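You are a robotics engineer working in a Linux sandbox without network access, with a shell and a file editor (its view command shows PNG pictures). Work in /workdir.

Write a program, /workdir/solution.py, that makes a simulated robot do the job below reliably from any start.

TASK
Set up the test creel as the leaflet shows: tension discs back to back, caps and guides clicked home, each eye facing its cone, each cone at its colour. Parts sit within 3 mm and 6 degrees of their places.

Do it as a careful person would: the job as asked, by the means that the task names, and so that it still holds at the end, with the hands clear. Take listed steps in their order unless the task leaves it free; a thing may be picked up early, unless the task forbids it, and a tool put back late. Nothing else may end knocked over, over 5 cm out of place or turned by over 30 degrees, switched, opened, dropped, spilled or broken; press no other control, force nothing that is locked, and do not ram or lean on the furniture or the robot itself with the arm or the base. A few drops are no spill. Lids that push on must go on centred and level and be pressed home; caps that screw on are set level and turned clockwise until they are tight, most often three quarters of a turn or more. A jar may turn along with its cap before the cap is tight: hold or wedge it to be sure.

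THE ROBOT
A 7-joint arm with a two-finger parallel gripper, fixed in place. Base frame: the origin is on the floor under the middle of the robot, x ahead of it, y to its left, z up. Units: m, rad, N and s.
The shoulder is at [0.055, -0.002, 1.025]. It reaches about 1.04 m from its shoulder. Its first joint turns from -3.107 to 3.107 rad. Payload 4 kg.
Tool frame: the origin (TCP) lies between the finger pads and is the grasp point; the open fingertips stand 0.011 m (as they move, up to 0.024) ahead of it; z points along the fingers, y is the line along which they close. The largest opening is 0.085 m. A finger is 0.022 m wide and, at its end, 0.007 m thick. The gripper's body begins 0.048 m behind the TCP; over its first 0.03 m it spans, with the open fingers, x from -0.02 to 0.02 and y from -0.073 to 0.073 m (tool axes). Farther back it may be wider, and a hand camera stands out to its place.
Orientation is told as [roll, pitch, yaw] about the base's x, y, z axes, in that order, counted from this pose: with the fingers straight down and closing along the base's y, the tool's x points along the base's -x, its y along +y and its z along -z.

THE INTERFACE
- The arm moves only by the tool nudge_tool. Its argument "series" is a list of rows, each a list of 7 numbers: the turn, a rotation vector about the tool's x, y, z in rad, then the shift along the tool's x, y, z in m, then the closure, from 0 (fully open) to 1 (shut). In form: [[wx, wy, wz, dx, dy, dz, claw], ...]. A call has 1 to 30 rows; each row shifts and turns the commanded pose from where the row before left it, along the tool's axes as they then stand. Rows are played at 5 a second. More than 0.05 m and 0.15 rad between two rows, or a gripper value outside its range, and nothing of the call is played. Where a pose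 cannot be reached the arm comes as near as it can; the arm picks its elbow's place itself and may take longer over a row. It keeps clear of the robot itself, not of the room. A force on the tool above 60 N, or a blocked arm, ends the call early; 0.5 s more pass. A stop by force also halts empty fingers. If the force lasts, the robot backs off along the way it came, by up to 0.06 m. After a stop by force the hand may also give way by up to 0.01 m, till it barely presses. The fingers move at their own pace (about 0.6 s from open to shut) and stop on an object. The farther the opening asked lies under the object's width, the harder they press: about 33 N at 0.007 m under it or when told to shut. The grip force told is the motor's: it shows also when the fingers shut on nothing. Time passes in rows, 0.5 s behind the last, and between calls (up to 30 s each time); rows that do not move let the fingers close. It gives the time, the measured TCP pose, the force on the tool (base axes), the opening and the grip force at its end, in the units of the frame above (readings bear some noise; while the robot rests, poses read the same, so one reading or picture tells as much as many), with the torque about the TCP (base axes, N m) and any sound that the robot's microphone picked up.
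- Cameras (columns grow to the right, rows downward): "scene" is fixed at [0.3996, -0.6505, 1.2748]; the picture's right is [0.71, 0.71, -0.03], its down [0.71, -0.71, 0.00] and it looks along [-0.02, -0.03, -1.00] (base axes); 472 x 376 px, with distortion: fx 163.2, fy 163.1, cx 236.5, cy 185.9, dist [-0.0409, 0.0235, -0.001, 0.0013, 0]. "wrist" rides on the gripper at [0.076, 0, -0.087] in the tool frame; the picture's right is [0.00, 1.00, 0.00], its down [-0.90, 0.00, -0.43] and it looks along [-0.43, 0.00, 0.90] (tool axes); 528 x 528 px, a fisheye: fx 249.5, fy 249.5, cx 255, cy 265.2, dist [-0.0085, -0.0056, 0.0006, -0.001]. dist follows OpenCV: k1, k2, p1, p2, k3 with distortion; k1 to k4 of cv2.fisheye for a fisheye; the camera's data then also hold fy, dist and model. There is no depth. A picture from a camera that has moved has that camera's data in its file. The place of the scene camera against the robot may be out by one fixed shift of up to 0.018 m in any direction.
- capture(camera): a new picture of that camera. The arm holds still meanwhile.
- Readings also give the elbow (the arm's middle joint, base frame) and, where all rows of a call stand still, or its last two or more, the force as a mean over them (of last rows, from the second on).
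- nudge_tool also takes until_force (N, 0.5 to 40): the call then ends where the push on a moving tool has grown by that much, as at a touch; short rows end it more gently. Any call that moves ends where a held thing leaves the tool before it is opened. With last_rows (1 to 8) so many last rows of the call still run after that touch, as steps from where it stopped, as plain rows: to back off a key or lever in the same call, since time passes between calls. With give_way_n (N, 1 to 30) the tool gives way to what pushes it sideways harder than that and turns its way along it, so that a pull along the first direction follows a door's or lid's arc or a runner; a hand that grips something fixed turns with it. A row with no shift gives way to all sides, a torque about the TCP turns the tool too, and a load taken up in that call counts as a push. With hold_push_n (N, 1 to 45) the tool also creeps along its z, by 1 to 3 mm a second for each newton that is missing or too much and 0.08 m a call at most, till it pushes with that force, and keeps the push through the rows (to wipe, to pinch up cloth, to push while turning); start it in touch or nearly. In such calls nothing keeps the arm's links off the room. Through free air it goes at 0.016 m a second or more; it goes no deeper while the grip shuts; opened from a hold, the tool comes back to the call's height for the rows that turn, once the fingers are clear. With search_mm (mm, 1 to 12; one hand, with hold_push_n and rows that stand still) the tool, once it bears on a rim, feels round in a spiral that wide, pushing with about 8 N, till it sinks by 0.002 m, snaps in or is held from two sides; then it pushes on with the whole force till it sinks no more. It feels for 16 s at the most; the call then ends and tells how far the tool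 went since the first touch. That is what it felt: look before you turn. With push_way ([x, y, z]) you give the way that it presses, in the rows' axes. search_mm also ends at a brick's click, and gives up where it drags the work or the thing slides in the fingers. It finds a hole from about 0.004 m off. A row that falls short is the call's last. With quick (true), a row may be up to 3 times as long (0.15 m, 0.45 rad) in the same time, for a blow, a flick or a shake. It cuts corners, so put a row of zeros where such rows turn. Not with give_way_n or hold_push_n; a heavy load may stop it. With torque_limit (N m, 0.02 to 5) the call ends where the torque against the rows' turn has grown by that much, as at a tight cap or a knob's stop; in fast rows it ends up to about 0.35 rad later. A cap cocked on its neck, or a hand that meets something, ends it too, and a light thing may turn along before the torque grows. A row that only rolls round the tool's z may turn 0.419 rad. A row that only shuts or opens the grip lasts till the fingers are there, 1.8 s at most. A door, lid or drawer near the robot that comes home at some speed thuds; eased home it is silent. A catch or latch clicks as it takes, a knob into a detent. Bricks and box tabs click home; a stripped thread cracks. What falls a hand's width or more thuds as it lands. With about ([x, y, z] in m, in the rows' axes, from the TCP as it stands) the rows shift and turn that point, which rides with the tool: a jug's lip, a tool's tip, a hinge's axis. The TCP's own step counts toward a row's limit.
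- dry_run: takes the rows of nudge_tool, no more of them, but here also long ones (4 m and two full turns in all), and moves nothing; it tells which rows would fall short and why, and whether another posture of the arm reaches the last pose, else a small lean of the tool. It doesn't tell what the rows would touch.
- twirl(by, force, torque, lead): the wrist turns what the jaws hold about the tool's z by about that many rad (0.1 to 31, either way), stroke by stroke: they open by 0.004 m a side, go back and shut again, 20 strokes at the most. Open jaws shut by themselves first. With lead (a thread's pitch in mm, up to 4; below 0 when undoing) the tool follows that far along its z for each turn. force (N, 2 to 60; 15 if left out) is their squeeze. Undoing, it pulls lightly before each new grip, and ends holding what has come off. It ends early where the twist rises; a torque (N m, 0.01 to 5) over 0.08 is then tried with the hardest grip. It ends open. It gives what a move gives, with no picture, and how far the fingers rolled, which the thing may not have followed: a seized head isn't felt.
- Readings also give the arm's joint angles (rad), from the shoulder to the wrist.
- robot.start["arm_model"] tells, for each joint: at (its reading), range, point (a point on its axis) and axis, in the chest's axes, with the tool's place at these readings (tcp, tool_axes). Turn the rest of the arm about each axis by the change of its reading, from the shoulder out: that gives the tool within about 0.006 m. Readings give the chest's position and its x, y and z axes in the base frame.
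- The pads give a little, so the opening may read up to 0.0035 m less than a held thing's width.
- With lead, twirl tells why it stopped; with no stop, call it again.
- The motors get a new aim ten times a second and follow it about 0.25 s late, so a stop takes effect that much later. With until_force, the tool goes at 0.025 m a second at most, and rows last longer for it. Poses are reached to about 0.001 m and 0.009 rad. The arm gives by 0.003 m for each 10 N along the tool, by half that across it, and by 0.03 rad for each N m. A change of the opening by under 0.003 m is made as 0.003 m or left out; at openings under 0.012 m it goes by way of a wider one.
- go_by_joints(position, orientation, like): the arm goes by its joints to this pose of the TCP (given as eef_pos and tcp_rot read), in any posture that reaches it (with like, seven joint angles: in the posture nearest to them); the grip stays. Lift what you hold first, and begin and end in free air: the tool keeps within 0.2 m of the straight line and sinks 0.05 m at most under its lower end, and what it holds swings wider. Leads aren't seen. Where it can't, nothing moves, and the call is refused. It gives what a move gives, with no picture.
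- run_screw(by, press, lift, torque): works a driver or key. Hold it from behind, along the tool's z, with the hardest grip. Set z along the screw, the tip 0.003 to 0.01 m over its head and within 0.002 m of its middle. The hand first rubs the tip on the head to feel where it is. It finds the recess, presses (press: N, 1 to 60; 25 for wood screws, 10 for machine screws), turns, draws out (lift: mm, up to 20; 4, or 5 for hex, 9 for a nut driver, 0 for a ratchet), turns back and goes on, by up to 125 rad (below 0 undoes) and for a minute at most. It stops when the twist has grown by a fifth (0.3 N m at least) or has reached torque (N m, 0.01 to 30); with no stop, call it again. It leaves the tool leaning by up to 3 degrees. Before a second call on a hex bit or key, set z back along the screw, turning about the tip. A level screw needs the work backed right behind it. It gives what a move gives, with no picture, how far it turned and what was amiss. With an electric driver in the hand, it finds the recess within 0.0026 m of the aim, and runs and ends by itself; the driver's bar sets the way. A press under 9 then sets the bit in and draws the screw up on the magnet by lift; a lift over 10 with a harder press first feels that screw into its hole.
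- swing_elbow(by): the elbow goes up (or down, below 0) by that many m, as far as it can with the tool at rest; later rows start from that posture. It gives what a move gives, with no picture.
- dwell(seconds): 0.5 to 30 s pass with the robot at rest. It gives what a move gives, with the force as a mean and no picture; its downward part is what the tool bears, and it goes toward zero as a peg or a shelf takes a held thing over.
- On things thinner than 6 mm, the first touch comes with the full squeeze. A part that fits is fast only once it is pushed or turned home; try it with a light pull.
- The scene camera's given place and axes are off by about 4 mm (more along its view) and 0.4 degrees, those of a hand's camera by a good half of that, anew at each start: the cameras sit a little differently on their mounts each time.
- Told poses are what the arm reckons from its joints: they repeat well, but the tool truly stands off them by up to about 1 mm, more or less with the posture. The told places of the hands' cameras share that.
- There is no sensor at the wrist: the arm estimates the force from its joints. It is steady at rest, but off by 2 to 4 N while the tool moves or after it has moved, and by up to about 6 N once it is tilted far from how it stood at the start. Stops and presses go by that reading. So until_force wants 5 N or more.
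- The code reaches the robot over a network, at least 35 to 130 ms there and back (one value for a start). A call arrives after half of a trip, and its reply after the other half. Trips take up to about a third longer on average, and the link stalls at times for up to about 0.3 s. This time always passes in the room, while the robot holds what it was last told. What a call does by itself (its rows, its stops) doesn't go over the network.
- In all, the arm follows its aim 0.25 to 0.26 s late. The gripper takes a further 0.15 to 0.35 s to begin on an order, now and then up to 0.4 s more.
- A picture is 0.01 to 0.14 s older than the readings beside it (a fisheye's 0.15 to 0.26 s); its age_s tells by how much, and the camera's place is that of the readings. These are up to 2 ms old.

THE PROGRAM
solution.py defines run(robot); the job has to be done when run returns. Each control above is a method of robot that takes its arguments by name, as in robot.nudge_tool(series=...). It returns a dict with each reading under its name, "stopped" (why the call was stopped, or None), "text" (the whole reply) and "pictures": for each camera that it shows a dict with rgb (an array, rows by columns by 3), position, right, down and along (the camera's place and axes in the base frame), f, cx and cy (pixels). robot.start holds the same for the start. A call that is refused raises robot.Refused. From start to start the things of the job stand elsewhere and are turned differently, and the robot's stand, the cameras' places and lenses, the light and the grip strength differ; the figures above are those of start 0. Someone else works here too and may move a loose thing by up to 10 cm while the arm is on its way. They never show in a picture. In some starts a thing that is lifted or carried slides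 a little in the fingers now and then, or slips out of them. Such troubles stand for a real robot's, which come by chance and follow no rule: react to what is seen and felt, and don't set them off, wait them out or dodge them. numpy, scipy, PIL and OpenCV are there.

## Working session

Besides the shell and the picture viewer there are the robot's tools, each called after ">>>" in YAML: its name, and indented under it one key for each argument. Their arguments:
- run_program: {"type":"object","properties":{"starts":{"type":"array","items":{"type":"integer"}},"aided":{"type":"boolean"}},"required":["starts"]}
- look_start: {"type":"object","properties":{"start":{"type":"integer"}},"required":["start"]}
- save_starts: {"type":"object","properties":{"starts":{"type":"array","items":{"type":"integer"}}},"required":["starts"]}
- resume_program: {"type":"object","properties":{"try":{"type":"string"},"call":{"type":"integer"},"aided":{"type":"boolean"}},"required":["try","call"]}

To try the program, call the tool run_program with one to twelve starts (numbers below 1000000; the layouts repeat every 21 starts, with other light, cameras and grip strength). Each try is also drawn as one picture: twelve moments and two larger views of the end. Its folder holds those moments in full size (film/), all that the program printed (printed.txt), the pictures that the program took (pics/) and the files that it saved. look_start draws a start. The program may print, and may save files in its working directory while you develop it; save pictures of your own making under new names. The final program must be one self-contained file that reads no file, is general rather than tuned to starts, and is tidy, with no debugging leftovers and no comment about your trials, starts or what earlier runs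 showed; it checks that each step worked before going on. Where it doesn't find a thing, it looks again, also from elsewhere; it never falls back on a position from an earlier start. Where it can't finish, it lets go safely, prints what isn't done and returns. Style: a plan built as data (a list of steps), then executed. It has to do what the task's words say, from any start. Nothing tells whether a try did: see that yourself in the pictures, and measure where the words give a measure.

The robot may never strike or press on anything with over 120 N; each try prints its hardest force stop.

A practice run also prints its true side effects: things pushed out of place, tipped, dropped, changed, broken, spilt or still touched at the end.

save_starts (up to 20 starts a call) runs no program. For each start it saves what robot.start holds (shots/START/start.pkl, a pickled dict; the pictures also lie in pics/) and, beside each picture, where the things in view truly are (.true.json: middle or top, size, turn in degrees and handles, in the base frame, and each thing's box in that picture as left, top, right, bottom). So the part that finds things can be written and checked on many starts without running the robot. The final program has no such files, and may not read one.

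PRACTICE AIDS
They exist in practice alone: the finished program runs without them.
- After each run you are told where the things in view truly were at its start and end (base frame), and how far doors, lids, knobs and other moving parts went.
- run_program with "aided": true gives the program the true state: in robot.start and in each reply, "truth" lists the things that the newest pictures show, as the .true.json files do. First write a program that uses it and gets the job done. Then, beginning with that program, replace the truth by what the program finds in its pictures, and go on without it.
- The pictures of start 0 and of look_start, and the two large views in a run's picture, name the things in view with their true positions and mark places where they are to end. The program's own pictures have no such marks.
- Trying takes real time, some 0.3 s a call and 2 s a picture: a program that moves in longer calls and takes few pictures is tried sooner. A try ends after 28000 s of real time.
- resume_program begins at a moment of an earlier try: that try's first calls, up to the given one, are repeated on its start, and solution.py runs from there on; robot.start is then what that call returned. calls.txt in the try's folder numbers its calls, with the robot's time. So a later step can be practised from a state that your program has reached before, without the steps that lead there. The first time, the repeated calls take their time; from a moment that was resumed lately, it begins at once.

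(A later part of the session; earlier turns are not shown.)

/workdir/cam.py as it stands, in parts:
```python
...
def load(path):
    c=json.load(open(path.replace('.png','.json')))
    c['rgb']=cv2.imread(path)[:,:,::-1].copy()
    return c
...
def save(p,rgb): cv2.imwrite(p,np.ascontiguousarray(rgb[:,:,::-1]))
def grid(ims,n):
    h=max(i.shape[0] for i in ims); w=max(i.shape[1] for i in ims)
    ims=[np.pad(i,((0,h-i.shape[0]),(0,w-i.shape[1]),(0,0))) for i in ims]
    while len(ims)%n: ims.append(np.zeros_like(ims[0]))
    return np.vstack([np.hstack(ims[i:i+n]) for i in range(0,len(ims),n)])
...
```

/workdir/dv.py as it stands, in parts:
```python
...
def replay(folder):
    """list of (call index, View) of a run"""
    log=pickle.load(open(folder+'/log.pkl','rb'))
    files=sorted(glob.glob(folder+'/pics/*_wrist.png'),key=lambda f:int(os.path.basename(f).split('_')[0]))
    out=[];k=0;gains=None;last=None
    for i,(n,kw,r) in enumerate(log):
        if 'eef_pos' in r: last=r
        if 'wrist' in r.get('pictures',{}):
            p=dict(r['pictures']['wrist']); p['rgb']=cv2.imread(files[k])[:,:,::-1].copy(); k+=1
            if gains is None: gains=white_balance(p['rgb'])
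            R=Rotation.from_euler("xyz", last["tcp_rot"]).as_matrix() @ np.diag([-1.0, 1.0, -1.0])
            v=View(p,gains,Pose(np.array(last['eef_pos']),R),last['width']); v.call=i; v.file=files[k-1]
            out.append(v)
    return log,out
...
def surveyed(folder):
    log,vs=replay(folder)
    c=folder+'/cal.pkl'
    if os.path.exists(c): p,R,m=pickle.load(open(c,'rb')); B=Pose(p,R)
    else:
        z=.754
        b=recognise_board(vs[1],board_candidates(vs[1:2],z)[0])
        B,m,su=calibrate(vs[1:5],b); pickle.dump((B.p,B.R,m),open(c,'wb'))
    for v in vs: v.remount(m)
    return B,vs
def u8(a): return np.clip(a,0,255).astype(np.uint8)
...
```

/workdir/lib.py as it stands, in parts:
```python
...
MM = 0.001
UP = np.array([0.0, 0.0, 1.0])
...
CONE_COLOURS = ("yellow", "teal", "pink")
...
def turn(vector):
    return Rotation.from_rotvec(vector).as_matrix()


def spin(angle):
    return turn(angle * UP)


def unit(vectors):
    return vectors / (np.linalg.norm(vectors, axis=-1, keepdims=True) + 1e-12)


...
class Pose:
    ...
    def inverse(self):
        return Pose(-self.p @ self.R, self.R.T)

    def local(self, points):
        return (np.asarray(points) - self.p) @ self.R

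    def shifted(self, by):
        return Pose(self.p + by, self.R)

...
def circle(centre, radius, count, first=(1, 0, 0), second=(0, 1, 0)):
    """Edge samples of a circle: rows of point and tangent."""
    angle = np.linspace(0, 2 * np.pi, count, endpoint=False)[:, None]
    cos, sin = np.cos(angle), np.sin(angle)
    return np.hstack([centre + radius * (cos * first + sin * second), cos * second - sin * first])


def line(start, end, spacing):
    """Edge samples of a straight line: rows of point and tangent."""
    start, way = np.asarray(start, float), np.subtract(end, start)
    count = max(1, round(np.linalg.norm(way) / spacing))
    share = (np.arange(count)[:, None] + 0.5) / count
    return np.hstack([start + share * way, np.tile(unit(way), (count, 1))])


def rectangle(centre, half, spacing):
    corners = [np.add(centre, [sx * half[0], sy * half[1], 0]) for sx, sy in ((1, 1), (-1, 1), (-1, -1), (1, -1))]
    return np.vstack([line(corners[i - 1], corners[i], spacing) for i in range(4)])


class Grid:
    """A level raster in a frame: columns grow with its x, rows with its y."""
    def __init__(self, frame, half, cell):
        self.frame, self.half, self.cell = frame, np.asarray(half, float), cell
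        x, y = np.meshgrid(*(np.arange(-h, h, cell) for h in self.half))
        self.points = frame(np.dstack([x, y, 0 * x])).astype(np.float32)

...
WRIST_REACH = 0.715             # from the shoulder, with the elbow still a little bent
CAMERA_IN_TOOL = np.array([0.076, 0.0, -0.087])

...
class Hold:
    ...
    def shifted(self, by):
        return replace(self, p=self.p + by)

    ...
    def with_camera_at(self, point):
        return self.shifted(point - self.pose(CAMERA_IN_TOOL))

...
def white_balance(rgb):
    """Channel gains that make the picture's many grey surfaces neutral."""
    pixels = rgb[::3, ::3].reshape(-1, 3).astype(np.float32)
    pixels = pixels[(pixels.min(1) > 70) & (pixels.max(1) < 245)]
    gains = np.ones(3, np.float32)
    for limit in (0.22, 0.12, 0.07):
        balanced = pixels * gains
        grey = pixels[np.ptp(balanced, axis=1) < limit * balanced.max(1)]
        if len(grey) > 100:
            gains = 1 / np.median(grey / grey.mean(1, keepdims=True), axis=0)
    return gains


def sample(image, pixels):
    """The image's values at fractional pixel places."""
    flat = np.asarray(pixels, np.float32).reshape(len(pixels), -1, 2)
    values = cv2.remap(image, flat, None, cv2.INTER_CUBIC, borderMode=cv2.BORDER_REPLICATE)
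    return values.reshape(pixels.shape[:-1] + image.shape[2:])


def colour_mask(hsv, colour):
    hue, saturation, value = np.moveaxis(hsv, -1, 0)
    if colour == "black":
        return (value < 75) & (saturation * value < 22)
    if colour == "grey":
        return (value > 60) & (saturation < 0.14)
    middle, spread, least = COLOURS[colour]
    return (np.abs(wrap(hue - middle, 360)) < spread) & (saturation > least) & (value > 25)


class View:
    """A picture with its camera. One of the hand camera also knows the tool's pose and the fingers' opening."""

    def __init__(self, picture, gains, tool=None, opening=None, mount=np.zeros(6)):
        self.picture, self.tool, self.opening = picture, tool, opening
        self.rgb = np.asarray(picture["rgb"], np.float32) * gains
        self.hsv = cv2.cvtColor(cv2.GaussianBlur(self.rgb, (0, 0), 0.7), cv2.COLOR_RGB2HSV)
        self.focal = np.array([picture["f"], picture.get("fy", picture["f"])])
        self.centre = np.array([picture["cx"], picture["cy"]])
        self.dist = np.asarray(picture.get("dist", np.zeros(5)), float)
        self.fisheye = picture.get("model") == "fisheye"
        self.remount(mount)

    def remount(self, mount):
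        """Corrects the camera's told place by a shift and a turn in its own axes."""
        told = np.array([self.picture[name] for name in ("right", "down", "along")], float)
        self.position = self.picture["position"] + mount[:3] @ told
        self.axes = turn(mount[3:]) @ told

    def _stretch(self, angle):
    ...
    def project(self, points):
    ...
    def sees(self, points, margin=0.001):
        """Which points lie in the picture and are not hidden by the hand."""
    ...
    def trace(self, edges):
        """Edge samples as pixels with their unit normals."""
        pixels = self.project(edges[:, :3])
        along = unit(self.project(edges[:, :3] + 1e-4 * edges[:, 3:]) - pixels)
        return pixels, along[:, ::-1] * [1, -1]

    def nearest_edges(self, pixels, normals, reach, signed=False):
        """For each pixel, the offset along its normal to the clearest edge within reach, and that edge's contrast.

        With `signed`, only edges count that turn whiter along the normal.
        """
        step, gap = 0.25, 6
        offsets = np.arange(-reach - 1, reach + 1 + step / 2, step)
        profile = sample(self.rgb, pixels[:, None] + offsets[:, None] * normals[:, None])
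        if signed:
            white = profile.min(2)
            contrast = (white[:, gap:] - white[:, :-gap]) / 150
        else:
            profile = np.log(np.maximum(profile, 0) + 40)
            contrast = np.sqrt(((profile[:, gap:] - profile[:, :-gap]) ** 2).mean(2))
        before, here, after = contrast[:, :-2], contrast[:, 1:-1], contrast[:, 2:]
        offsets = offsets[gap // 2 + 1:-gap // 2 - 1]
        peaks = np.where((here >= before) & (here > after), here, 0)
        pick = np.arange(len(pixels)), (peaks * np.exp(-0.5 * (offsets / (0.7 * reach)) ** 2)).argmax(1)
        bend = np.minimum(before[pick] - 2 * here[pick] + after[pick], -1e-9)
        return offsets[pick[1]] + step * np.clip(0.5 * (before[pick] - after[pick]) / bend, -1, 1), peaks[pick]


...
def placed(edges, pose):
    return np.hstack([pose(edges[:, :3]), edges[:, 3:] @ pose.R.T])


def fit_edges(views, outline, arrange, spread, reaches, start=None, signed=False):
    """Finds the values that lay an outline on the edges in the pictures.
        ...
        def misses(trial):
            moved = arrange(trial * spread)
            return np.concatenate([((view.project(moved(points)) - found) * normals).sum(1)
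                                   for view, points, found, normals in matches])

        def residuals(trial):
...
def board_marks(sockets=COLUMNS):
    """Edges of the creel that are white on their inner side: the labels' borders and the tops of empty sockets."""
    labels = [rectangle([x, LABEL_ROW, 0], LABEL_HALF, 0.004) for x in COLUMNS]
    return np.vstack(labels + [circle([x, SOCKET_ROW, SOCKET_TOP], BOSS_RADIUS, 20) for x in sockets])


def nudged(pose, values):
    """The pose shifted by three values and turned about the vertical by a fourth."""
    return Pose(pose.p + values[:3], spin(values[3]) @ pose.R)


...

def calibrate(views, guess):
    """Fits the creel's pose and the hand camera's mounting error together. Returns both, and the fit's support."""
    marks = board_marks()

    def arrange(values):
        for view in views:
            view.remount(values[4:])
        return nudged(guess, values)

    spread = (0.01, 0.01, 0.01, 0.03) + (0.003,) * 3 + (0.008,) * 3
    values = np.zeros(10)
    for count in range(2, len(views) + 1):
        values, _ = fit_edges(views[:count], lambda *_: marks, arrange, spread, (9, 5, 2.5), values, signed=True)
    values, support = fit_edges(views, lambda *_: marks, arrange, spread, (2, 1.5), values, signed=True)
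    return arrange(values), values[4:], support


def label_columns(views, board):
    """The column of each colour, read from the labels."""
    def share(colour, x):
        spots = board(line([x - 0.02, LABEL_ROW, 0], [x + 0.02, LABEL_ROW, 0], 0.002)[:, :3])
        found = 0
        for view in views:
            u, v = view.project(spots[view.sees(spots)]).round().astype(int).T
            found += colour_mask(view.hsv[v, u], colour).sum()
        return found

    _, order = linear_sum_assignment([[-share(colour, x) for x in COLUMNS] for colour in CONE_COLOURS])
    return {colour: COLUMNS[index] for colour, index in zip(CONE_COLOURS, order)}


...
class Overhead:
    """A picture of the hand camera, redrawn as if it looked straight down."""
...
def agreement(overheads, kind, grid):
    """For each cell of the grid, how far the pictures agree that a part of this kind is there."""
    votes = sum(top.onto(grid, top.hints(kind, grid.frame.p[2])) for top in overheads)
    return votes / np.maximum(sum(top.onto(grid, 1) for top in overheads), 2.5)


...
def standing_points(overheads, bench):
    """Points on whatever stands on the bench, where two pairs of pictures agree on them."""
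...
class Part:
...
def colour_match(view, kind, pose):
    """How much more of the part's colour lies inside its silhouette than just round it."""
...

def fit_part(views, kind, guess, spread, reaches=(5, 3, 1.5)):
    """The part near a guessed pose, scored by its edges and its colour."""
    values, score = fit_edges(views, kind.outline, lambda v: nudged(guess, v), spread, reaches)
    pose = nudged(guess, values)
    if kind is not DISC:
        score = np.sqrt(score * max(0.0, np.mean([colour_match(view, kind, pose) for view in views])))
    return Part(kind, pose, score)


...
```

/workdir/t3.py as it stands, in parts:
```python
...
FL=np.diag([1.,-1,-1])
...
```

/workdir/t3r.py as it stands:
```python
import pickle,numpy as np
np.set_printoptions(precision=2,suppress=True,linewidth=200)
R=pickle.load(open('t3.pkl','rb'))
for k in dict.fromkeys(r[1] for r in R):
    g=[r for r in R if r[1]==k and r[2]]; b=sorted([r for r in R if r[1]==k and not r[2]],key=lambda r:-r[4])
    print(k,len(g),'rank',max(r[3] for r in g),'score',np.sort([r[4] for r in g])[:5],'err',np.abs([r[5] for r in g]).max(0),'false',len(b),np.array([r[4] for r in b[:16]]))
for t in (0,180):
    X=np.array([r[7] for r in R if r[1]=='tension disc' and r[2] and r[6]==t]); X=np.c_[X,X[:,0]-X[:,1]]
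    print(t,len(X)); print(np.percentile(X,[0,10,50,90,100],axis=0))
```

```bash
cd /workdir && cat > src/e_parts.py <<'E'
# ---------------------------------------------------------------------------------------------------- the parts

@dataclass(frozen=True, eq=False)
class Kind:
    """A kind of part, standing on its base. Measures are in millimetres."""
    name: str
    colour: str
    profile: tuple              # corners (radius, height) of the section that is turned about its axis
    plate: tuple = None         # a flat plate on top of that: bottom, top, half width, half thickness
    eye: tuple = None           # the ring on both faces of the plate: height, radius

    @cached_property
    def creases(self):
        edges = [circle(z * MM * UP, r * MM, int(np.clip(3.5 * r, 20, 48))) for r, z in self.profile if r > 0]
        if self.plate:
            z0, z1, wide, thick = np.multiply(self.plate, MM)
            edges += [rectangle(z * UP, (wide, thick), 2 * MM) for z in (z0, z1)]
            edges += [line([x, y, z0], [x, y, z1], 3 * MM) for x in (-wide, wide) for y in (-thick, thick)]
            edges += [circle(np.array([0, y, self.eye[0] * MM]), self.eye[1] * MM, 32, second=(0, 0, 1))
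                      for y in (-thick, thick)]
        return np.vstack(edges)

    @cached_property
    def height(self):
        return self.creases[:, 2].max()

    @cached_property
    def radius(self):
        return self.creases[:, 0].max()

    @cached_property
    def walls(self):
        corners = np.multiply(self.profile, MM)
        return [(*a, *b) for a, b in zip(corners, corners[1:]) if b[1] - a[1] > 3.5 * MM]

    @cached_property
    def surface(self):
        rings = [circle((z0 + up * (z1 - z0)) * UP, r0 + up * (r1 - r0), 16)
                 for r0, z0, r1, z1 in self.walls for up in np.arange(0, 1, 0.01 / (z1 - z0))[1:]]
        return np.vstack([self.creases[::2], *rings])[:, :3]

    @cached_property
    def section(self):
        """The profile less a thin skin, in cells of a tenth of a millimetre; rows are heights."""
        image = cv2.fillPoly(np.zeros((1100, 300), np.uint8), [np.int32(np.multiply(self.profile, 10) + [0, 10])], 1)
        return cv2.erode(image, np.ones((5, 5), np.uint8)) > 0

    def hides(self, points, eye, depth=None):
        """Which points the part hides from the eye; all in the part's frame."""
        steps = np.geomspace(0.8 * MM, depth or self.height + 2 * self.radius, 32)[:, None, None]
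        x, y, z = np.moveaxis((points + steps * unit(eye - points)) / MM, -1, 0)
        inside = self.section[np.int32(10 * z + 10).clip(0, 1099), np.int32(10 * np.hypot(x, y)).clip(0, 299)]
        if self.plate:
            z0, z1, wide, thick = np.subtract(self.plate, 0.25)
            inside |= (z > z0) & (z < z1) & (np.abs(x) < wide) & (np.abs(y) < thick)
        return inside.any(0)

    def outline(self, view, pose):
        """The part's visible edge samples, in its own frame."""
        eye = pose.local(view.position)
        edges, bearing = [self.creases], np.arctan2(eye[1], eye[0])
        for r0, z0, r1, z1 in self.walls:
            cosine = (r0 + (r1 - r0) * (eye[2] - z0) / (z1 - z0)) / (np.hypot(*eye[:2]) + 1e-9)
            if abs(cosine) < 0.8:
                for angle in bearing + np.arccos(cosine) * np.array([-1, 1]):
                    out = np.array([np.cos(angle), np.sin(angle), 0])
                    edges.append(line(r0 * out + z0 * UP, r1 * out + z1 * UP, 3 * MM))
        edges = np.vstack(edges)
        return edges[~self.hides(edges[:, :3], eye)]


DISC = Kind("tension disc", "grey", ((4.7, 0), (17, 0), (17, 9), (15.5, 9), (12.5, 1.5), (4.7, 1.5)))
WEIGHT = Kind("tension weight", "brass", ((5, 0), (11, 0), (11, 17), (5, 17)))
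CAP = Kind("post cap", "red", ((4.5, 0), (9, 0), (9, 13), (6, 16), (0, 16), (0, 9)))
GUIDE = Kind("eye guide", "black", ((0, 0), (3.8, 0), (3.8, 12), (9, 12), (9, 17), (0, 17)), (17, 48, 11, 3.5), (35.5, 8))
CONE_PROFILE = ((7, 0), (25, 0), (25, 4), (23, 4), (16, 92), (10.5, 92), (10.5, 104), (7, 104))
CONES = {colour: Kind(colour + " cone", colour, CONE_PROFILE) for colour in CONE_COLOURS}


E
python3 - <<'E'
s=open('/workdir/src/b_geom.py').read()
s=s.replace("CAMERA_IN_TOOL = np.array([0.076, 0.0, -0.087])","CAMERA_MOUNT = Pose(np.array([0.0757, 0.0, -0.087]), turn([0, -0.4447, 0]) @ spin(np.pi / 2))")
s=s.replace("self.pose(CAMERA_IN_TOOL)","self.pose(CAMERA_MOUNT.p)")
s=s.replace('''def spin(angle):''','''def turn_vector(rotation):
    return Rotation.from_matrix(rotation).as_rotvec()


def spin(angle):''')
open('/workdir/src/b_geom.py','w').write(s)

s=open('/workdir/src/c_view.py').read()
s=s.replace('''    def __init__(self, picture, gains, tool=None, opening=None, mount=np.zeros(6)):
        self.picture, self.tool, self.opening = picture, tool, opening
''','''    def __init__(self, picture, gains, opening=None, mount=np.zeros(6)):
        axes = np.array([picture[name] for name in ("right", "down", "along")], float)
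        self.told = Pose(np.array(picture["position"], float), turn(turn_vector(axes.T)))
        self.opening, self.tool = opening, None if opening is None else self.told @ CAMERA_MOUNT.inverse()
''')
s=s.replace('''        told = np.array([self.picture[name] for name in ("right", "down", "along")], float)
        self.position = self.picture["position"] + mount[:3] @ told
        self.axes = turn(mount[3:]) @ told
''','''        self.position = self.told(mount[:3])
        self.axes = turn(mount[3:]) @ self.told.R.T
''')
s=s.replace('''"""Channel gains that make the picture's many grey surfaces neutral."""''','''"""Channel gains that make the picture's many grey surfaces neutral and light."""''')
s=s.replace('''            gains = 1 / np.median(grey / grey.mean(1, keepdims=True), axis=0)
    return gains''','''            gains = 1 / np.median(grey / grey.mean(1, keepdims=True), axis=0)
    return gains * np.float32(190 / np.percentile(pixels, 70))''')
s=s.replace("(value < 75) & (saturation * value < 22)","(value < 115) & (saturation * value < 24)")
s=s.replace('''    def nearest_edges(''','''    def edge_match(self, edges):
        """For each edge sample, from -1 to 1, how clearly an edge of the picture runs along it."""
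        pixels, normals = self.trace(edges)
        tangents = normals[:, ::-1] * [1, -1]
        a, b, c, d = np.log(sample(self.rgb, pixels + np.array([normals, -normals, tangents, -tangents])).clip(0) + 40)
        crossing, running = ((a - b) ** 2).mean(1), ((c - d) ** 2).mean(1)
        return (crossing - 2 * running) / (crossing + 2 * running + 0.08 ** 2)

    def nearest_edges(''')
open('/workdir/src/c_view.py','w').write(s)

s=open('/workdir/src/d_creel.py').read()
i=s.index("def calibrate"); j=s.index("def label_columns")
s=s[:i]+'''def calibrate(views, guess, mount, reaches):
    """Fits the creel's pose and the hand camera's mounting error together. Returns both, and the fit's support."""
    marks = board_marks()

    def arrange(values):
        for view in views:
            view.remount(values[4:])
        return nudged(guess, values)

    spread = (0.01, 0.01, 0.01, 0.03) + (0.003,) * 3 + (0.008,) * 3
    values, support = fit_edges(views, lambda *_: marks, arrange, spread, reaches, np.r_[np.zeros(4), mount], True)
    return arrange(values), values[4:], support


'''+s[j:]
open('/workdir/src/d_creel.py','w').write(s)

s=open('/workdir/src/f_find.py').read()
s=s.replace('''    values, score = fit_edges(views, kind.outline, lambda v: nudged(guess, v), spread, reaches)
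    pose = nudged(guess, values)
    if kind is not DISC:
        score = np.sqrt(score * max(0.0, np.mean([colour_match(view, kind, pose) for view in views])))
    return Part(kind, pose, score)
''','''    values, _ = fit_edges(views, kind.outline, lambda v: nudged(guess, v), spread, reaches)
    pose = nudged(guess, values)
    return Part(kind, pose, np.median([likeness(view, kind, pose) for view in views]))
''')
s=s.replace('''def fit_part(''','''def likeness(view, kind, pose):
    """From 0 to 1, how much the picture shows this part in this pose, by its edges and its colour."""
    edges = placed(kind.outline(view, pose), pose)
    edges = edges[view.sees(edges[:, :3])]
    score = max(0.0, view.edge_match(edges).mean()) if len(edges) > 12 else 0.0
    return score if kind is DISC else np.sqrt(score * max(0.0, colour_match(view, kind, pose)))


def fit_part(''').replace('''"""The part near a guessed pose, scored by its edges and its colour."""''','''"""The part that fits best near a guessed pose."""''')
open('/workdir/src/f_find.py','w').write(s)

s=open('/workdir/dv.py').read()
s=s.replace("v=View(p,gains,Pose(np.array(last['eef_pos']),R),last['width']);","v=View(p,gains,last['width']); v.picture=p;")
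s=s.replace("if gains is None: gains=white_balance(p['rgb'])","if k<=2: gains=white_balance(p['rgb'])")
s=s.replace("B,m,su=calibrate(vs[1:5],b); pickle","""B,m=b,np.zeros(6)
        for n in (3,4,5): B,m,su=calibrate(vs[1:n],B,m,(9,5,2.5))
        B,m,su=calibrate([v for v in vs[1:31] if np.linalg.norm(v.position-B.p)<.38],B,m,(3,2,1.5)); print(folder,B.p.round(4),np.degrees(B.yaw).round(2),(m*1e3).round(1),round(su,2))
        pickle""")
open('/workdir/dv.py','w').write(s)
E
rm runs/*/cal.pkl; cat src/[a-z]_*.py > lib.py; export OMP_NUM_THREADS=1 OPENBLAS_NUM_THREADS=1; python3 t3.py; python3 t3r.py
```

```text
runs/008_start3 [ 0.5127 -0.2998  0.7546] 44.96 [-0.2 -0.6 -3.8 -3.1  0.8  1.4] 0.95
runs/008_start4 [ 0.5131 -0.3723  0.754 ] 44.96 [ 1.4  1.4 -6.9 -2.3  2.8  1.9] 0.98
runs/008_start7 [0.5756 0.0999 0.7538] 90.04 [-0.2  0.2 -3.8  3.  -5.1  6.8] 0.99
runs/009_start0 [ 0.4781 -0.4774  0.7539] 45.09 [ 1.5  0.5  1.2  5.2 -2.1  1.4] 0.95
runs/008_start1 [ 0.4431 -0.4409  0.755 ] 45.08 [-0.2  1.   0.4  4.9 -2.6 -0.9] 0.92
runs/008_start2 [ 0.4056 -0.4078  0.7537] 44.9 [ 2.3 -0.7  0.9 -0.2 -0.1  0.9] 0.99
runs/008_start5 [ 0.5135 -0.37    0.7538] 45.06 [ 1.8  1.8 -1.   2.3  1.2  0.4] 0.99
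runs/008_start6 [ 0.5476 -0.3354  0.7542] 45.04 [ 2.  -1.3  0.6 -2.2 -0.6  3.6] 0.98
runs/009_start8 [ 0.4775 -0.4053  0.7543] 45.13 [ 1.7  2.2 -2.4  1.   4.   4.5] 0.98
runs/009_start9 [ 0.3712 -0.4412  0.7555] 45.1 [0.8 1.1 0.7 3.4 0.3 1.6] 0.9
71.81457018852234
tension disc 60 rank 9 score [0.4  0.44 0.46 0.46 0.49] err [1.95 2.01 6.65] false 80 [0.36 0.32 0.3  0.3  0.29 0.27 0.26 0.26 0.26 0.25 0.25 0.24 0.24 0.23 0.23 0.23]
tension weight 30 rank 6 score [0.21 0.3  0.3  0.33 0.42] err [4.97 4.31 4.31] false 53 [0.36 0.35 0.33 0.28 0.28 0.27 0.27 0.27 0.23 0.17 0.15 0.14 0.12 0.11 0.1  0.1 ]
post cap 20 rank 2 score [0.63 0.64 0.65 0.65 0.67] err [1.52 1.36 1.21] false 10 [0.79 0.78 0.73 0.72 0.71 0.7  0.65 0.62 0.59 0.5 ]
eye guide 7 rank 13 score [0.44 0.44 0.46 0.46 0.51] err [1.37 1.28 1.17] false 133 [0.57 0.55 0.54 0.48 0.47 0.44 0.38 0.34 0.22 0.22 0.2  0.19 0.18 0.16 0.15 0.14]
yellow cone 10 rank 0 score [0.55 0.56 0.58 0.59 0.6 ] err [1.8  1.39 1.86] false 37 [0.12 0.1  0.1  0.08 0.08 0.08 0.07 0.07 0.06 0.06 0.05 0.05 0.03 0.01 0.   0.  ]
teal cone 10 rank 0 score [0.34 0.42 0.42 0.42 0.44] err [3.25 6.15 3.01] false 8 [0.04 0.03 0.01 0.01 0.   0.   0.   0.  ]
pink cone 10 rank 0 score [0.49 0.49 0.54 0.55 0.55] err [1.9  2.43 1.78] false 6 [0.04 0.   0.   0.   0.   0.  ]
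0 30
[[ 0.36  0.35  0.04 -0.5   0.06 -0.22]
 [ 0.45  0.4   0.06 -0.39  0.07 -0.16]
 [ 0.6   0.5   0.1  -0.12  0.11  0.01]
 [ 0.63  0.71  0.18 -0.07  0.17  0.21]
 [ 0.65  0.78  0.19 -0.03  0.2   0.27]]
180 30
[[ 0.27  0.57  0.01 -1.06  0.27 -0.45]
 [ 0.29  0.62  0.02 -0.95  0.4  -0.4 ]
 [ 0.34  0.68  0.03 -0.79  0.62 -0.33]
 [ 0.4   0.74  0.07 -0.61  0.7  -0.27]
 [ 0.42  0.78  0.09 -0.56  0.71 -0.26]]
```

```bash
cd /workdir && python3 - <<'E'
s=open('/workdir/src/c_view.py').read()
s=s.replace('''            return np.concatenate([((view.project(moved(points)) - found) * normals).sum(1)
                                   for view, points, found, normals in matches])
''','''            miss = np.concatenate([((view.project(moved(points)) - found) * normals).sum(1)
                                   for view, points, found, normals in matches])
            return miss - miss.clip(-1, 1).mean() if signed else miss       # blur widens all white marks alike
''')
open('/workdir/src/c_view.py','w').write(s)
E
rm runs/*/cal.pkl; cat src/[a-z]_*.py > lib.py; cat > t7.py <<'E'
from dv import *
def go(folder):
  B,vs=surveyed(folder)
  bench=B.shifted(-.014*UP)
  O=[Overhead(v,bench) for v in vs[5:31]]
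  G=lambda h:Grid(bench.shifted(h*UP+B.R@[-.3,.05,0]),(.2,.15),.002)
  return cv2.resize(np.vstack([u8(255*np.dstack([agreement(O,GUIDE,G(h)) for h in (.03,.045,.057)])),u8(255*np.dstack([agreement(O,WEIGHT,Grid(bench.shifted(.009*UP+B.R@[.3,.05,0]),(.2,.15),.002))]*3))]),None,fx=1.6,fy=1.6)
from multiprocessing import Pool
cam.save('v/a.png',cam.grid(Pool(2).map(go,sorted(glob.glob('runs/00[89]_*'))),5))
R=pickle.load(open('t3.pkl','rb'))
for r in R:
    if r[1]=='tension weight' and (r[2] and r[4]<.45 or not r[2] and r[4]>.25): print(r[0][-7:],r[2],round(r[4],2),r[8].round(3),r[5].round(),r[9])
E
OMP_NUM_THREADS=1 python3 t7.py
```

```text
runs/008_start1 [ 0.4432 -0.4409  0.7547] 45.08 [-0.1  0.9  0.3  5.2 -2.6 -0.6] 0.99
runs/008_start2 [ 0.4056 -0.4078  0.7536] 44.9 [ 2.3 -0.7  0.9 -0.2 -0.2  0.9] 0.99
runs/008_start7 [0.5756 0.0999 0.7536] 90.04 [-0.2  0.2 -3.8  3.  -5.3  6.7] 1.0
runs/009_start0 [ 0.4782 -0.4774  0.7538] 45.08 [ 1.5  0.5  1.2  5.2 -2.1  1.3] 0.95
_start1 False 0.27 [-0.514  0.139 -0.005] [-124.   50.  -42.] teal sample cone
_start2 False 0.28 [-0.51   0.137 -0.005] [-207.  -77.  -26.] eye guide
_start3 False 0.36 [-0.511  0.135 -0.005] [-178. -128.  -24.] eye guide
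_start4 False 0.27 [-0.511  0.135 -0.005] [-206.  -70.  -25.] eye guide
_start5 False 0.28 [-0.51   0.132 -0.004] [-230.   22.  -42.] pink sample cone
_start6 False 0.27 [-0.514  0.131 -0.005] [-112. -127.    1.] post cap
_start6 True 0.21 [ 0.146 -0.145 -0.008] [-5.  4. -2.] tension weight
_start7 False 0.33 [-0.511  0.135 -0.005] [-113. -190.  -26.] eye guide
_start7 True 0.3 [ 0.204 -0.133 -0.01 ] [-4. -2. -4.] tension weight
_start7 True 0.3 [ 0.35   0.175 -0.006] [ 0. -1.  0.] tension weight
_start0 True 0.33 [ 0.417  0.176 -0.006] [ 0. -0. -0.] tension weight
_start8 True 0.42 [ 0.378  0.218 -0.006] [-0.  2.  1.] tension weight
_start9 False 0.35 [-0.509  0.135 -0.003] [-178. -195.    4.] post cap
```

View /workdir/v/a.png

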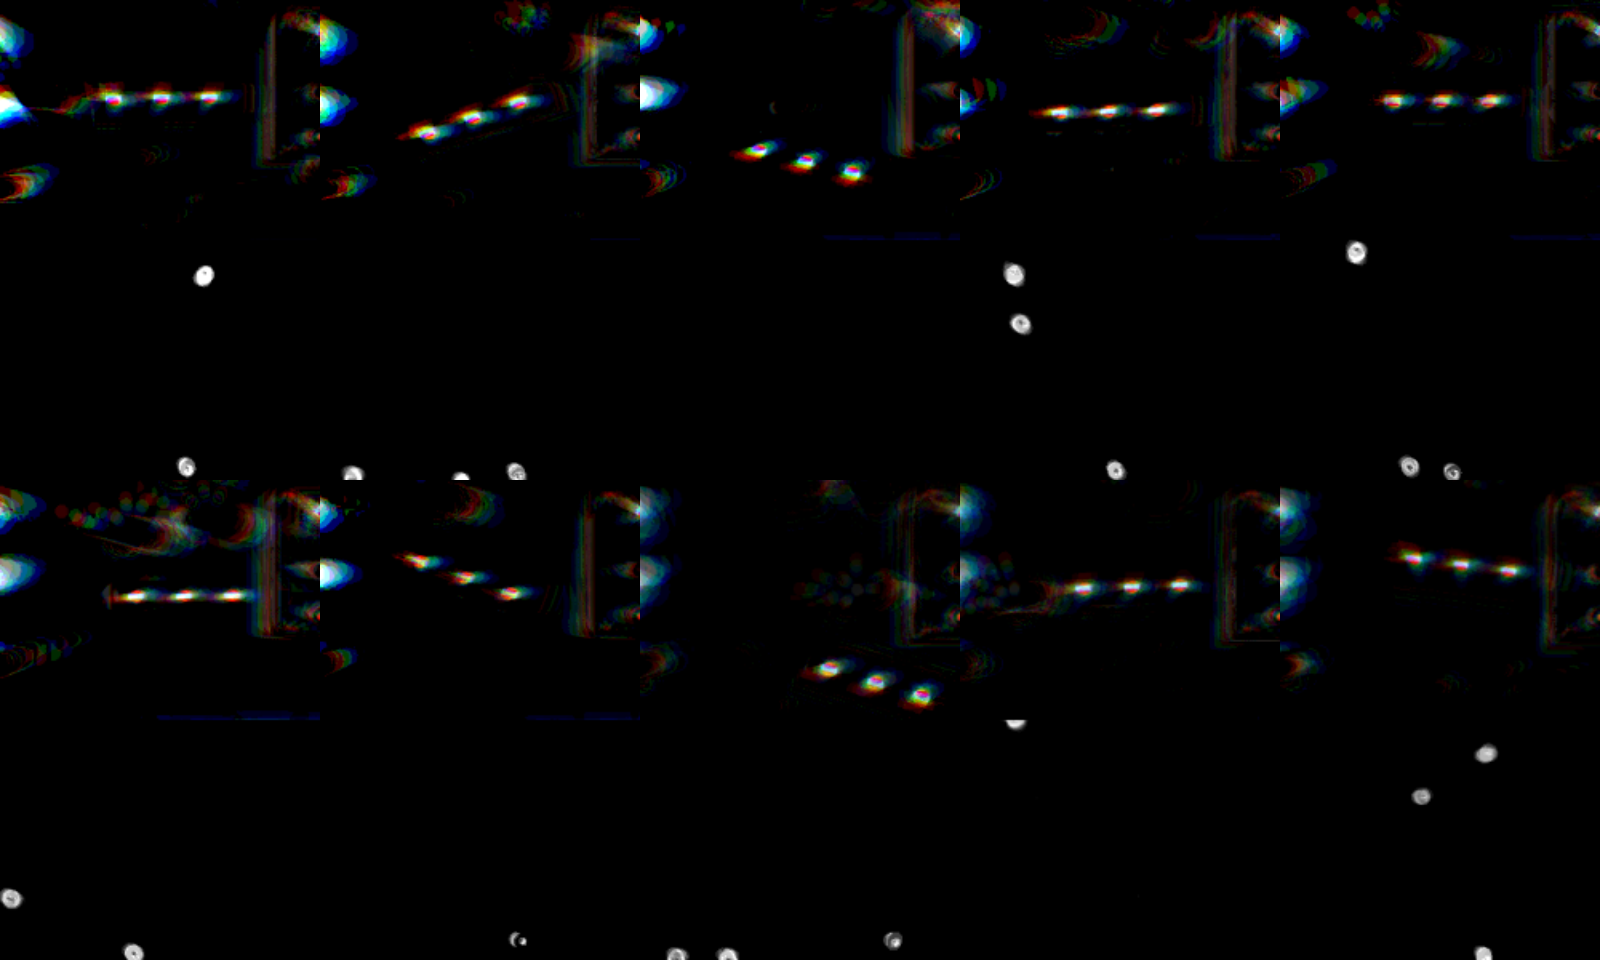

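```bash
cd /workdir && python3 - <<'E'
s=open('/workdir/src/c_view.py').read()
i=s.index("    def edge_match"); j=s.index("    def nearest_edges")
s=s[:i]+'''    def edge_match(self, pixels, normals):
        """For each pixel, from -1 to 1, how clearly an edge with this normal runs through it."""
        tangents = normals[:, ::-1] * [1, -1]
        a, b, c, d = (np.log(sample(self.rgb, pixels + step).clip(0) + 40)
                      for step in (normals, -normals, tangents, -tangents))
        crossing, running = ((a - b) ** 2).mean(-1), ((c - d) ** 2).mean(-1)
        return (crossing - 2 * running) / (crossing + 2 * running + 0.08 ** 2)

'''+s[j:]
open('/workdir/src/c_view.py','w').write(s)

s=open('/workdir/src/f_find.py').read()
i=s.index("def likeness")
s=s[:i]+'''def edge_scores(view, kind, pose, shifts=np.zeros((1, 3))):
    """How well the part's outline lies on the picture's edges, for each of these small shifts."""
    edges = placed(kind.outline(view, pose), pose)
    edges = edges[view.sees(edges[:, :3])]
    if len(edges) < 12:
        return np.zeros(len(shifts))
    (pixels, normals), middle = view.trace(edges), edges[:, :3].mean(0)
    return view.edge_match(pixels + (view.project(middle + shifts) - view.project(middle))[:, None], normals).mean(1)


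def likeness(view, kind, pose):
    """From 0 to 1, how much the picture shows this part in this pose, by its edges and its colour."""
    score = max(0.0, edge_scores(view, kind, pose)[0])
    return score if kind is DISC else np.sqrt(score * max(0.0, colour_match(view, kind, pose)))


def better_half(scores):
    return np.mean(np.sort(scores)[len(scores) // 2:])


def fit_part(views, kind, guesses, within):
    """The part that fits best `within` a distance across from one of the guessed poses."""
    step = min(np.linalg.norm(view.position - guesses[0].p) / view.focal[0] for view in views)
    shifts = Grid(Pose(0 * UP), (within, within), max(step, within / 8)).points.reshape(-1, 3)
    scores = np.array([sum(edge_scores(view, kind, guess, shifts) for view in views) for guess in guesses])
    which, where = np.unravel_index(scores.argmax(), scores.shape)
    guess = guesses[which].shifted(shifts[where])
    spread = (3 * MM, 3 * MM, 0.5 * MM if len(views) > 1 else 1e-5, 0.2 if kind is GUIDE else 1e-3)
    pose = nudged(guess, fit_edges(views, kind.outline, lambda v: nudged(guess, v), spread, (2.5, 1.5))[0])
    return Part(kind, pose, better_half([likeness(view, kind, pose) for view in views]))


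def hole_shade(view, disc):
    """How much darker than its surroundings a disc's hole is. Back up, the hole opens on the shade under the cup."""
    def brightness(radius, rise):
        ring = circle(disc.middle + rise * UP, radius, 24)[:, :3]
        return np.median(np.log(sample(view.rgb, view.project(ring)).mean(1).clip(0) + 40))

    return brightness(24 * MM, -4.5 * MM) - brightness(1.5 * MM, 3.5 * MM)


def spots(overheads, kind, grid):
    """The places on the grid's level that look like a part of this kind, the likeliest first."""
    score, least = agreement(overheads, kind, grid), 0.3
    size = kind.radius / grid.cell
    if kind is not DISC:
        near, far = (cv2.GaussianBlur(score ** 2, (0, 0), blur) for blur in (size / 2, 2 * size))
        score, least = near - far, 0.05
    peaks = (score == ndimage.maximum_filter(score, round(2.4 * size))) & (score > least)
    return grid.points[peaks][np.argsort(-score[peaks])].astype(float)


def clear_views(overheads, point, above, standing):
    """The pictures that show a point with nothing in the way from this height up, the nearest first."""
    def clear(view):
        heights = np.arange(above, view.position[2], 0.008)[:, None]
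        sight = point + (view.position - point) * (heights - point[2]) / (view.position[2] - point[2])
        return view.sees(point[None], 0.012)[0] and standing.query(sight)[0].min() > 0.009

    views = sorted((top.view for top in overheads), key=lambda view: np.linalg.norm(view.position - point))
    return [view for view in views[:12] if clear(view)][:6]


RACK_SEAT = 0.010
FLIP = np.diag([1.0, -1.0, -1.0])


def find_upright(overheads, kind, area, half, standing):
    """The parts of this kind that stand upright within `half` of the middle of an area of the bench."""
    foot = RACK_SEAT if kind is GUIDE else 0.0
    level = {DISC: DISC.height, GUIDE: 0.7 * GUIDE.height}.get(kind, kind.height / 2)
    found = []
    for spot in spots(overheads, kind, Grid(area.shifted((foot + level) * UP), half, 2 * MM)):
        base = spot - level * UP
        views = clear_views(overheads, spot, base[2] + kind.height + 0.025, standing)
        if len(views) < 2:
            continue
        guesses = [Pose(base)]
        if kind is GUIDE:
            guesses = [Pose(base, spin(yaw)) for yaw in np.radians(np.arange(0, 180, 12))]
            guesses = sorted(guesses, key=lambda pose: -sum(colour_match(view, kind, pose) for view in views))[:4]
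        elif kind is DISC:
            guesses.append(Pose(spot, FLIP))
        found.append(fit_part(views, kind, guesses, 3 * MM if kind is DISC else 0.6 * kind.radius))
        found[-1].views = views
        if len(found) == 16:
            break
    return found


'''
open('/workdir/src/f_find.py','w').write(s)
s=open('t3.py').read()
i=s.index("  G=lambda"); j=s.index("        t=min(T")
s=s[:i]+'''  out=[]; S=cKDTree(standing_points(O,bench))
  for kind in [DISC,WEIGHT,CAP,GUIDE,*CONES.values()]:
    for rank,f in enumerate(find_upright(O,kind,bench,(.6,.36),S)):
        V=f.views
        if kind is DISC: F=[fit_part(V,kind,[Pose(f.middle-.0045*UP)],.002),fit_part(V,kind,[Pose(f.middle+.0045*UP,FL)],.002)]
'''+s[j:]
open('t3.py','w').write(s)
E
cat src/[a-z]_*.py > lib.py; export OMP_NUM_THREADS=1 OPENBLAS_NUM_THREADS=1; python3 t3.py; python3 t3r.py
```

```text
106.01592707633972
tension disc 60 rank 9 score [0.52 0.58 0.59 0.6  0.6 ] err [1.47 1.98 3.33] false 96 [0.52 0.38 0.38 0.38 0.37 0.36 0.32 0.32 0.31 0.31 0.3  0.3  0.3  0.29 0.29 0.28]
tension weight 30 rank 5 score [0.42 0.47 0.52 0.6  0.63] err [1.4  2.12 1.95] false 43 [0.41 0.36 0.33 0.3  0.3  0.28 0.19 0.19 0.18 0.18 0.18 0.17 0.16 0.16 0.16 0.15]
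post cap 20 rank 2 score [0.65 0.66 0.67 0.68 0.7 ] err [1.53 1.21 1.19] false 10 [0.81 0.8  0.75 0.75 0.74 0.73 0.72 0.68 0.68 0.53]
eye guide 14 rank 15 score [0.5  0.51 0.53 0.53 0.55] err [1.84 1.34 0.89] false 146 [0.66 0.61 0.56 0.55 0.55 0.54 0.52 0.49 0.35 0.34 0.33 0.31 0.3  0.3  0.27 0.27]
yellow cone 10 rank 0 score [0.57 0.58 0.59 0.6  0.61] err [1.88 1.5  1.34] false 46 [0.17 0.16 0.14 0.14 0.13 0.13 0.13 0.12 0.11 0.11 0.1  0.1  0.09 0.08 0.08 0.07]
teal cone 10 rank 0 score [0.41 0.44 0.45 0.47 0.48] err [2.52 4.81 1.85] false 14 [0.06 0.05 0.05 0.05 0.04 0.04 0.04 0.04 0.03 0.03 0.01 0.01 0.   0.  ]
pink cone 10 rank 0 score [0.51 0.55 0.56 0.56 0.57] err [1.8  2.28 1.89] false 13 [0.08 0.07 0.06 0.06 0.05 0.04 0.04 0.04 0.04 0.03 0.01 0.01 0.  ]
0 30
[[ 0.52  0.43  0.06 -0.5   0.06 -0.19]
 [ 0.59  0.46  0.07 -0.39  0.07 -0.16]
 [ 0.64  0.66  0.14 -0.19  0.11 -0.05]
 [ 0.68  0.82  0.19 -0.09  0.13  0.17]
 [ 0.7   0.88  0.21 -0.06  0.14  0.21]]
180 30
[[ 0.31  0.64  0.01 -1.09  0.25 -0.4 ]
 [ 0.33  0.66  0.02 -0.96  0.42 -0.36]
 [ 0.41  0.72  0.03 -0.81  0.62 -0.31]
 [ 0.48  0.79  0.07 -0.63  0.69 -0.25]
 [ 0.56  0.85  0.09 -0.56  0.73 -0.21]]
```

```bash
cd /workdir && python3 - <<'E'
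import pickle,numpy as np
R=pickle.load(open('t3.pkl','rb'))
for r in R:
    if r[1] in('tension weight','tension disc') and (r[2] and r[4]<.55 or not r[2] and r[4]>.35): print(r[0][-7:],r[1],r[2],round(r[4],2),r[8].round(3),r[5].round(),r[9])
for f in ('runs/008_start2','runs/008_start4','runs/008_start6'):
  print([(tuple((r[8][:2]*100).round().astype(int).tolist()),round(float(r[4]),2)) for r in R if r[1]=='eye guide' and r[0]==f])
E
```

```text
_start1 tension disc False 0.52 [-0.382 -0.266 -0.01 ] [  15. -134.  -47.] pink sample cone
_start2 tension disc False 0.37 [ 0.276  0.206 -0.009] [-2. -0. -3.] tension weight
_start3 tension disc True 0.52 [ 0.173 -0.033 -0.011] [ 0.  1. -0.] tension disc
_start3 tension weight False 0.36 [-0.513  0.132 -0.005] [-177. -132.  -25.] eye guide
_start4 tension disc False 0.38 [ 0.295  0.188 -0.008] [-0. -0. -2.] tension weight
_start5 tension disc False 0.38 [ 0.315  0.19  -0.008] [ 0.  2. -2.] tension weight
_start6 tension disc False 0.36 [ 0.266  0.191 -0.008] [-1.  0. -2.] tension weight
_start7 tension weight True 0.42 [ 0.35   0.175 -0.005] [ 0. -1.  0.] tension weight
_start0 tension weight True 0.52 [ 0.417  0.176 -0.006] [ 0. -0. -0.] tension weight
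_start8 tension weight True 0.47 [ 0.378  0.218 -0.006] [-0.  2.  1.] tension weight
_start9 tension disc False 0.38 [ 0.356 -0.062 -0.011] [ 2. -1. -3.] tension weight
_start9 tension weight False 0.41 [-0.512  0.135 -0.005] [-180. -196.    2.] post cap
[((-50, 2), 0.2), ((39, -5), 0.3), ((-2, -22), 0.02), ((-50, -5), 0.04), ((-56, -8), 0.23), ((-18, -22), 0.18), ((-9, -23), 0.02), ((-6, -23), 0.0), ((-24, -21), 0.04), ((-37, 6), 0.66), ((-25, 3), 0.65), ((-31, 5), 0.63), ((-23, -28), 0.16), ((-57, -12), 0.05), ((-27, -24), 0.11), ((10, -6), 0.23)]
[((0, -26), 0.06), ((-51, -6), 0.12), ((-57, -11), 0.15), ((-8, -25), 0.05), ((-16, -25), 0.11), ((-23, -24), 0.0), ((39, -1), 0.26), ((10, -6), 0.27), ((-10, -26), 0.0), ((-38, 4), 0.56), ((-26, 4), 0.53), ((-25, -27), 0.23), ((-15, -28), 0.24), ((3, 35), 0.05), ((-32, 4), 0.55), ((-9, -6), 0.14)]
[((10, -23), 0.02), ((3, -21), 0.0), ((-54, 12), 0.22), ((-52, 3), 0.2), ((-14, -19), 0.14), ((-6, -20), 0.16), ((10, -6), 0.26), ((-33, 4), 0.55), ((-12, -24), 0.0), ((31, -3), 0.26), ((-21, 4), 0.5), ((-8, -25), 0.07), ((0, 36), 0.03), ((-27, 4), 0.51), ((-51, -7), 0.15), ((-56, -12), 0.22)]
```

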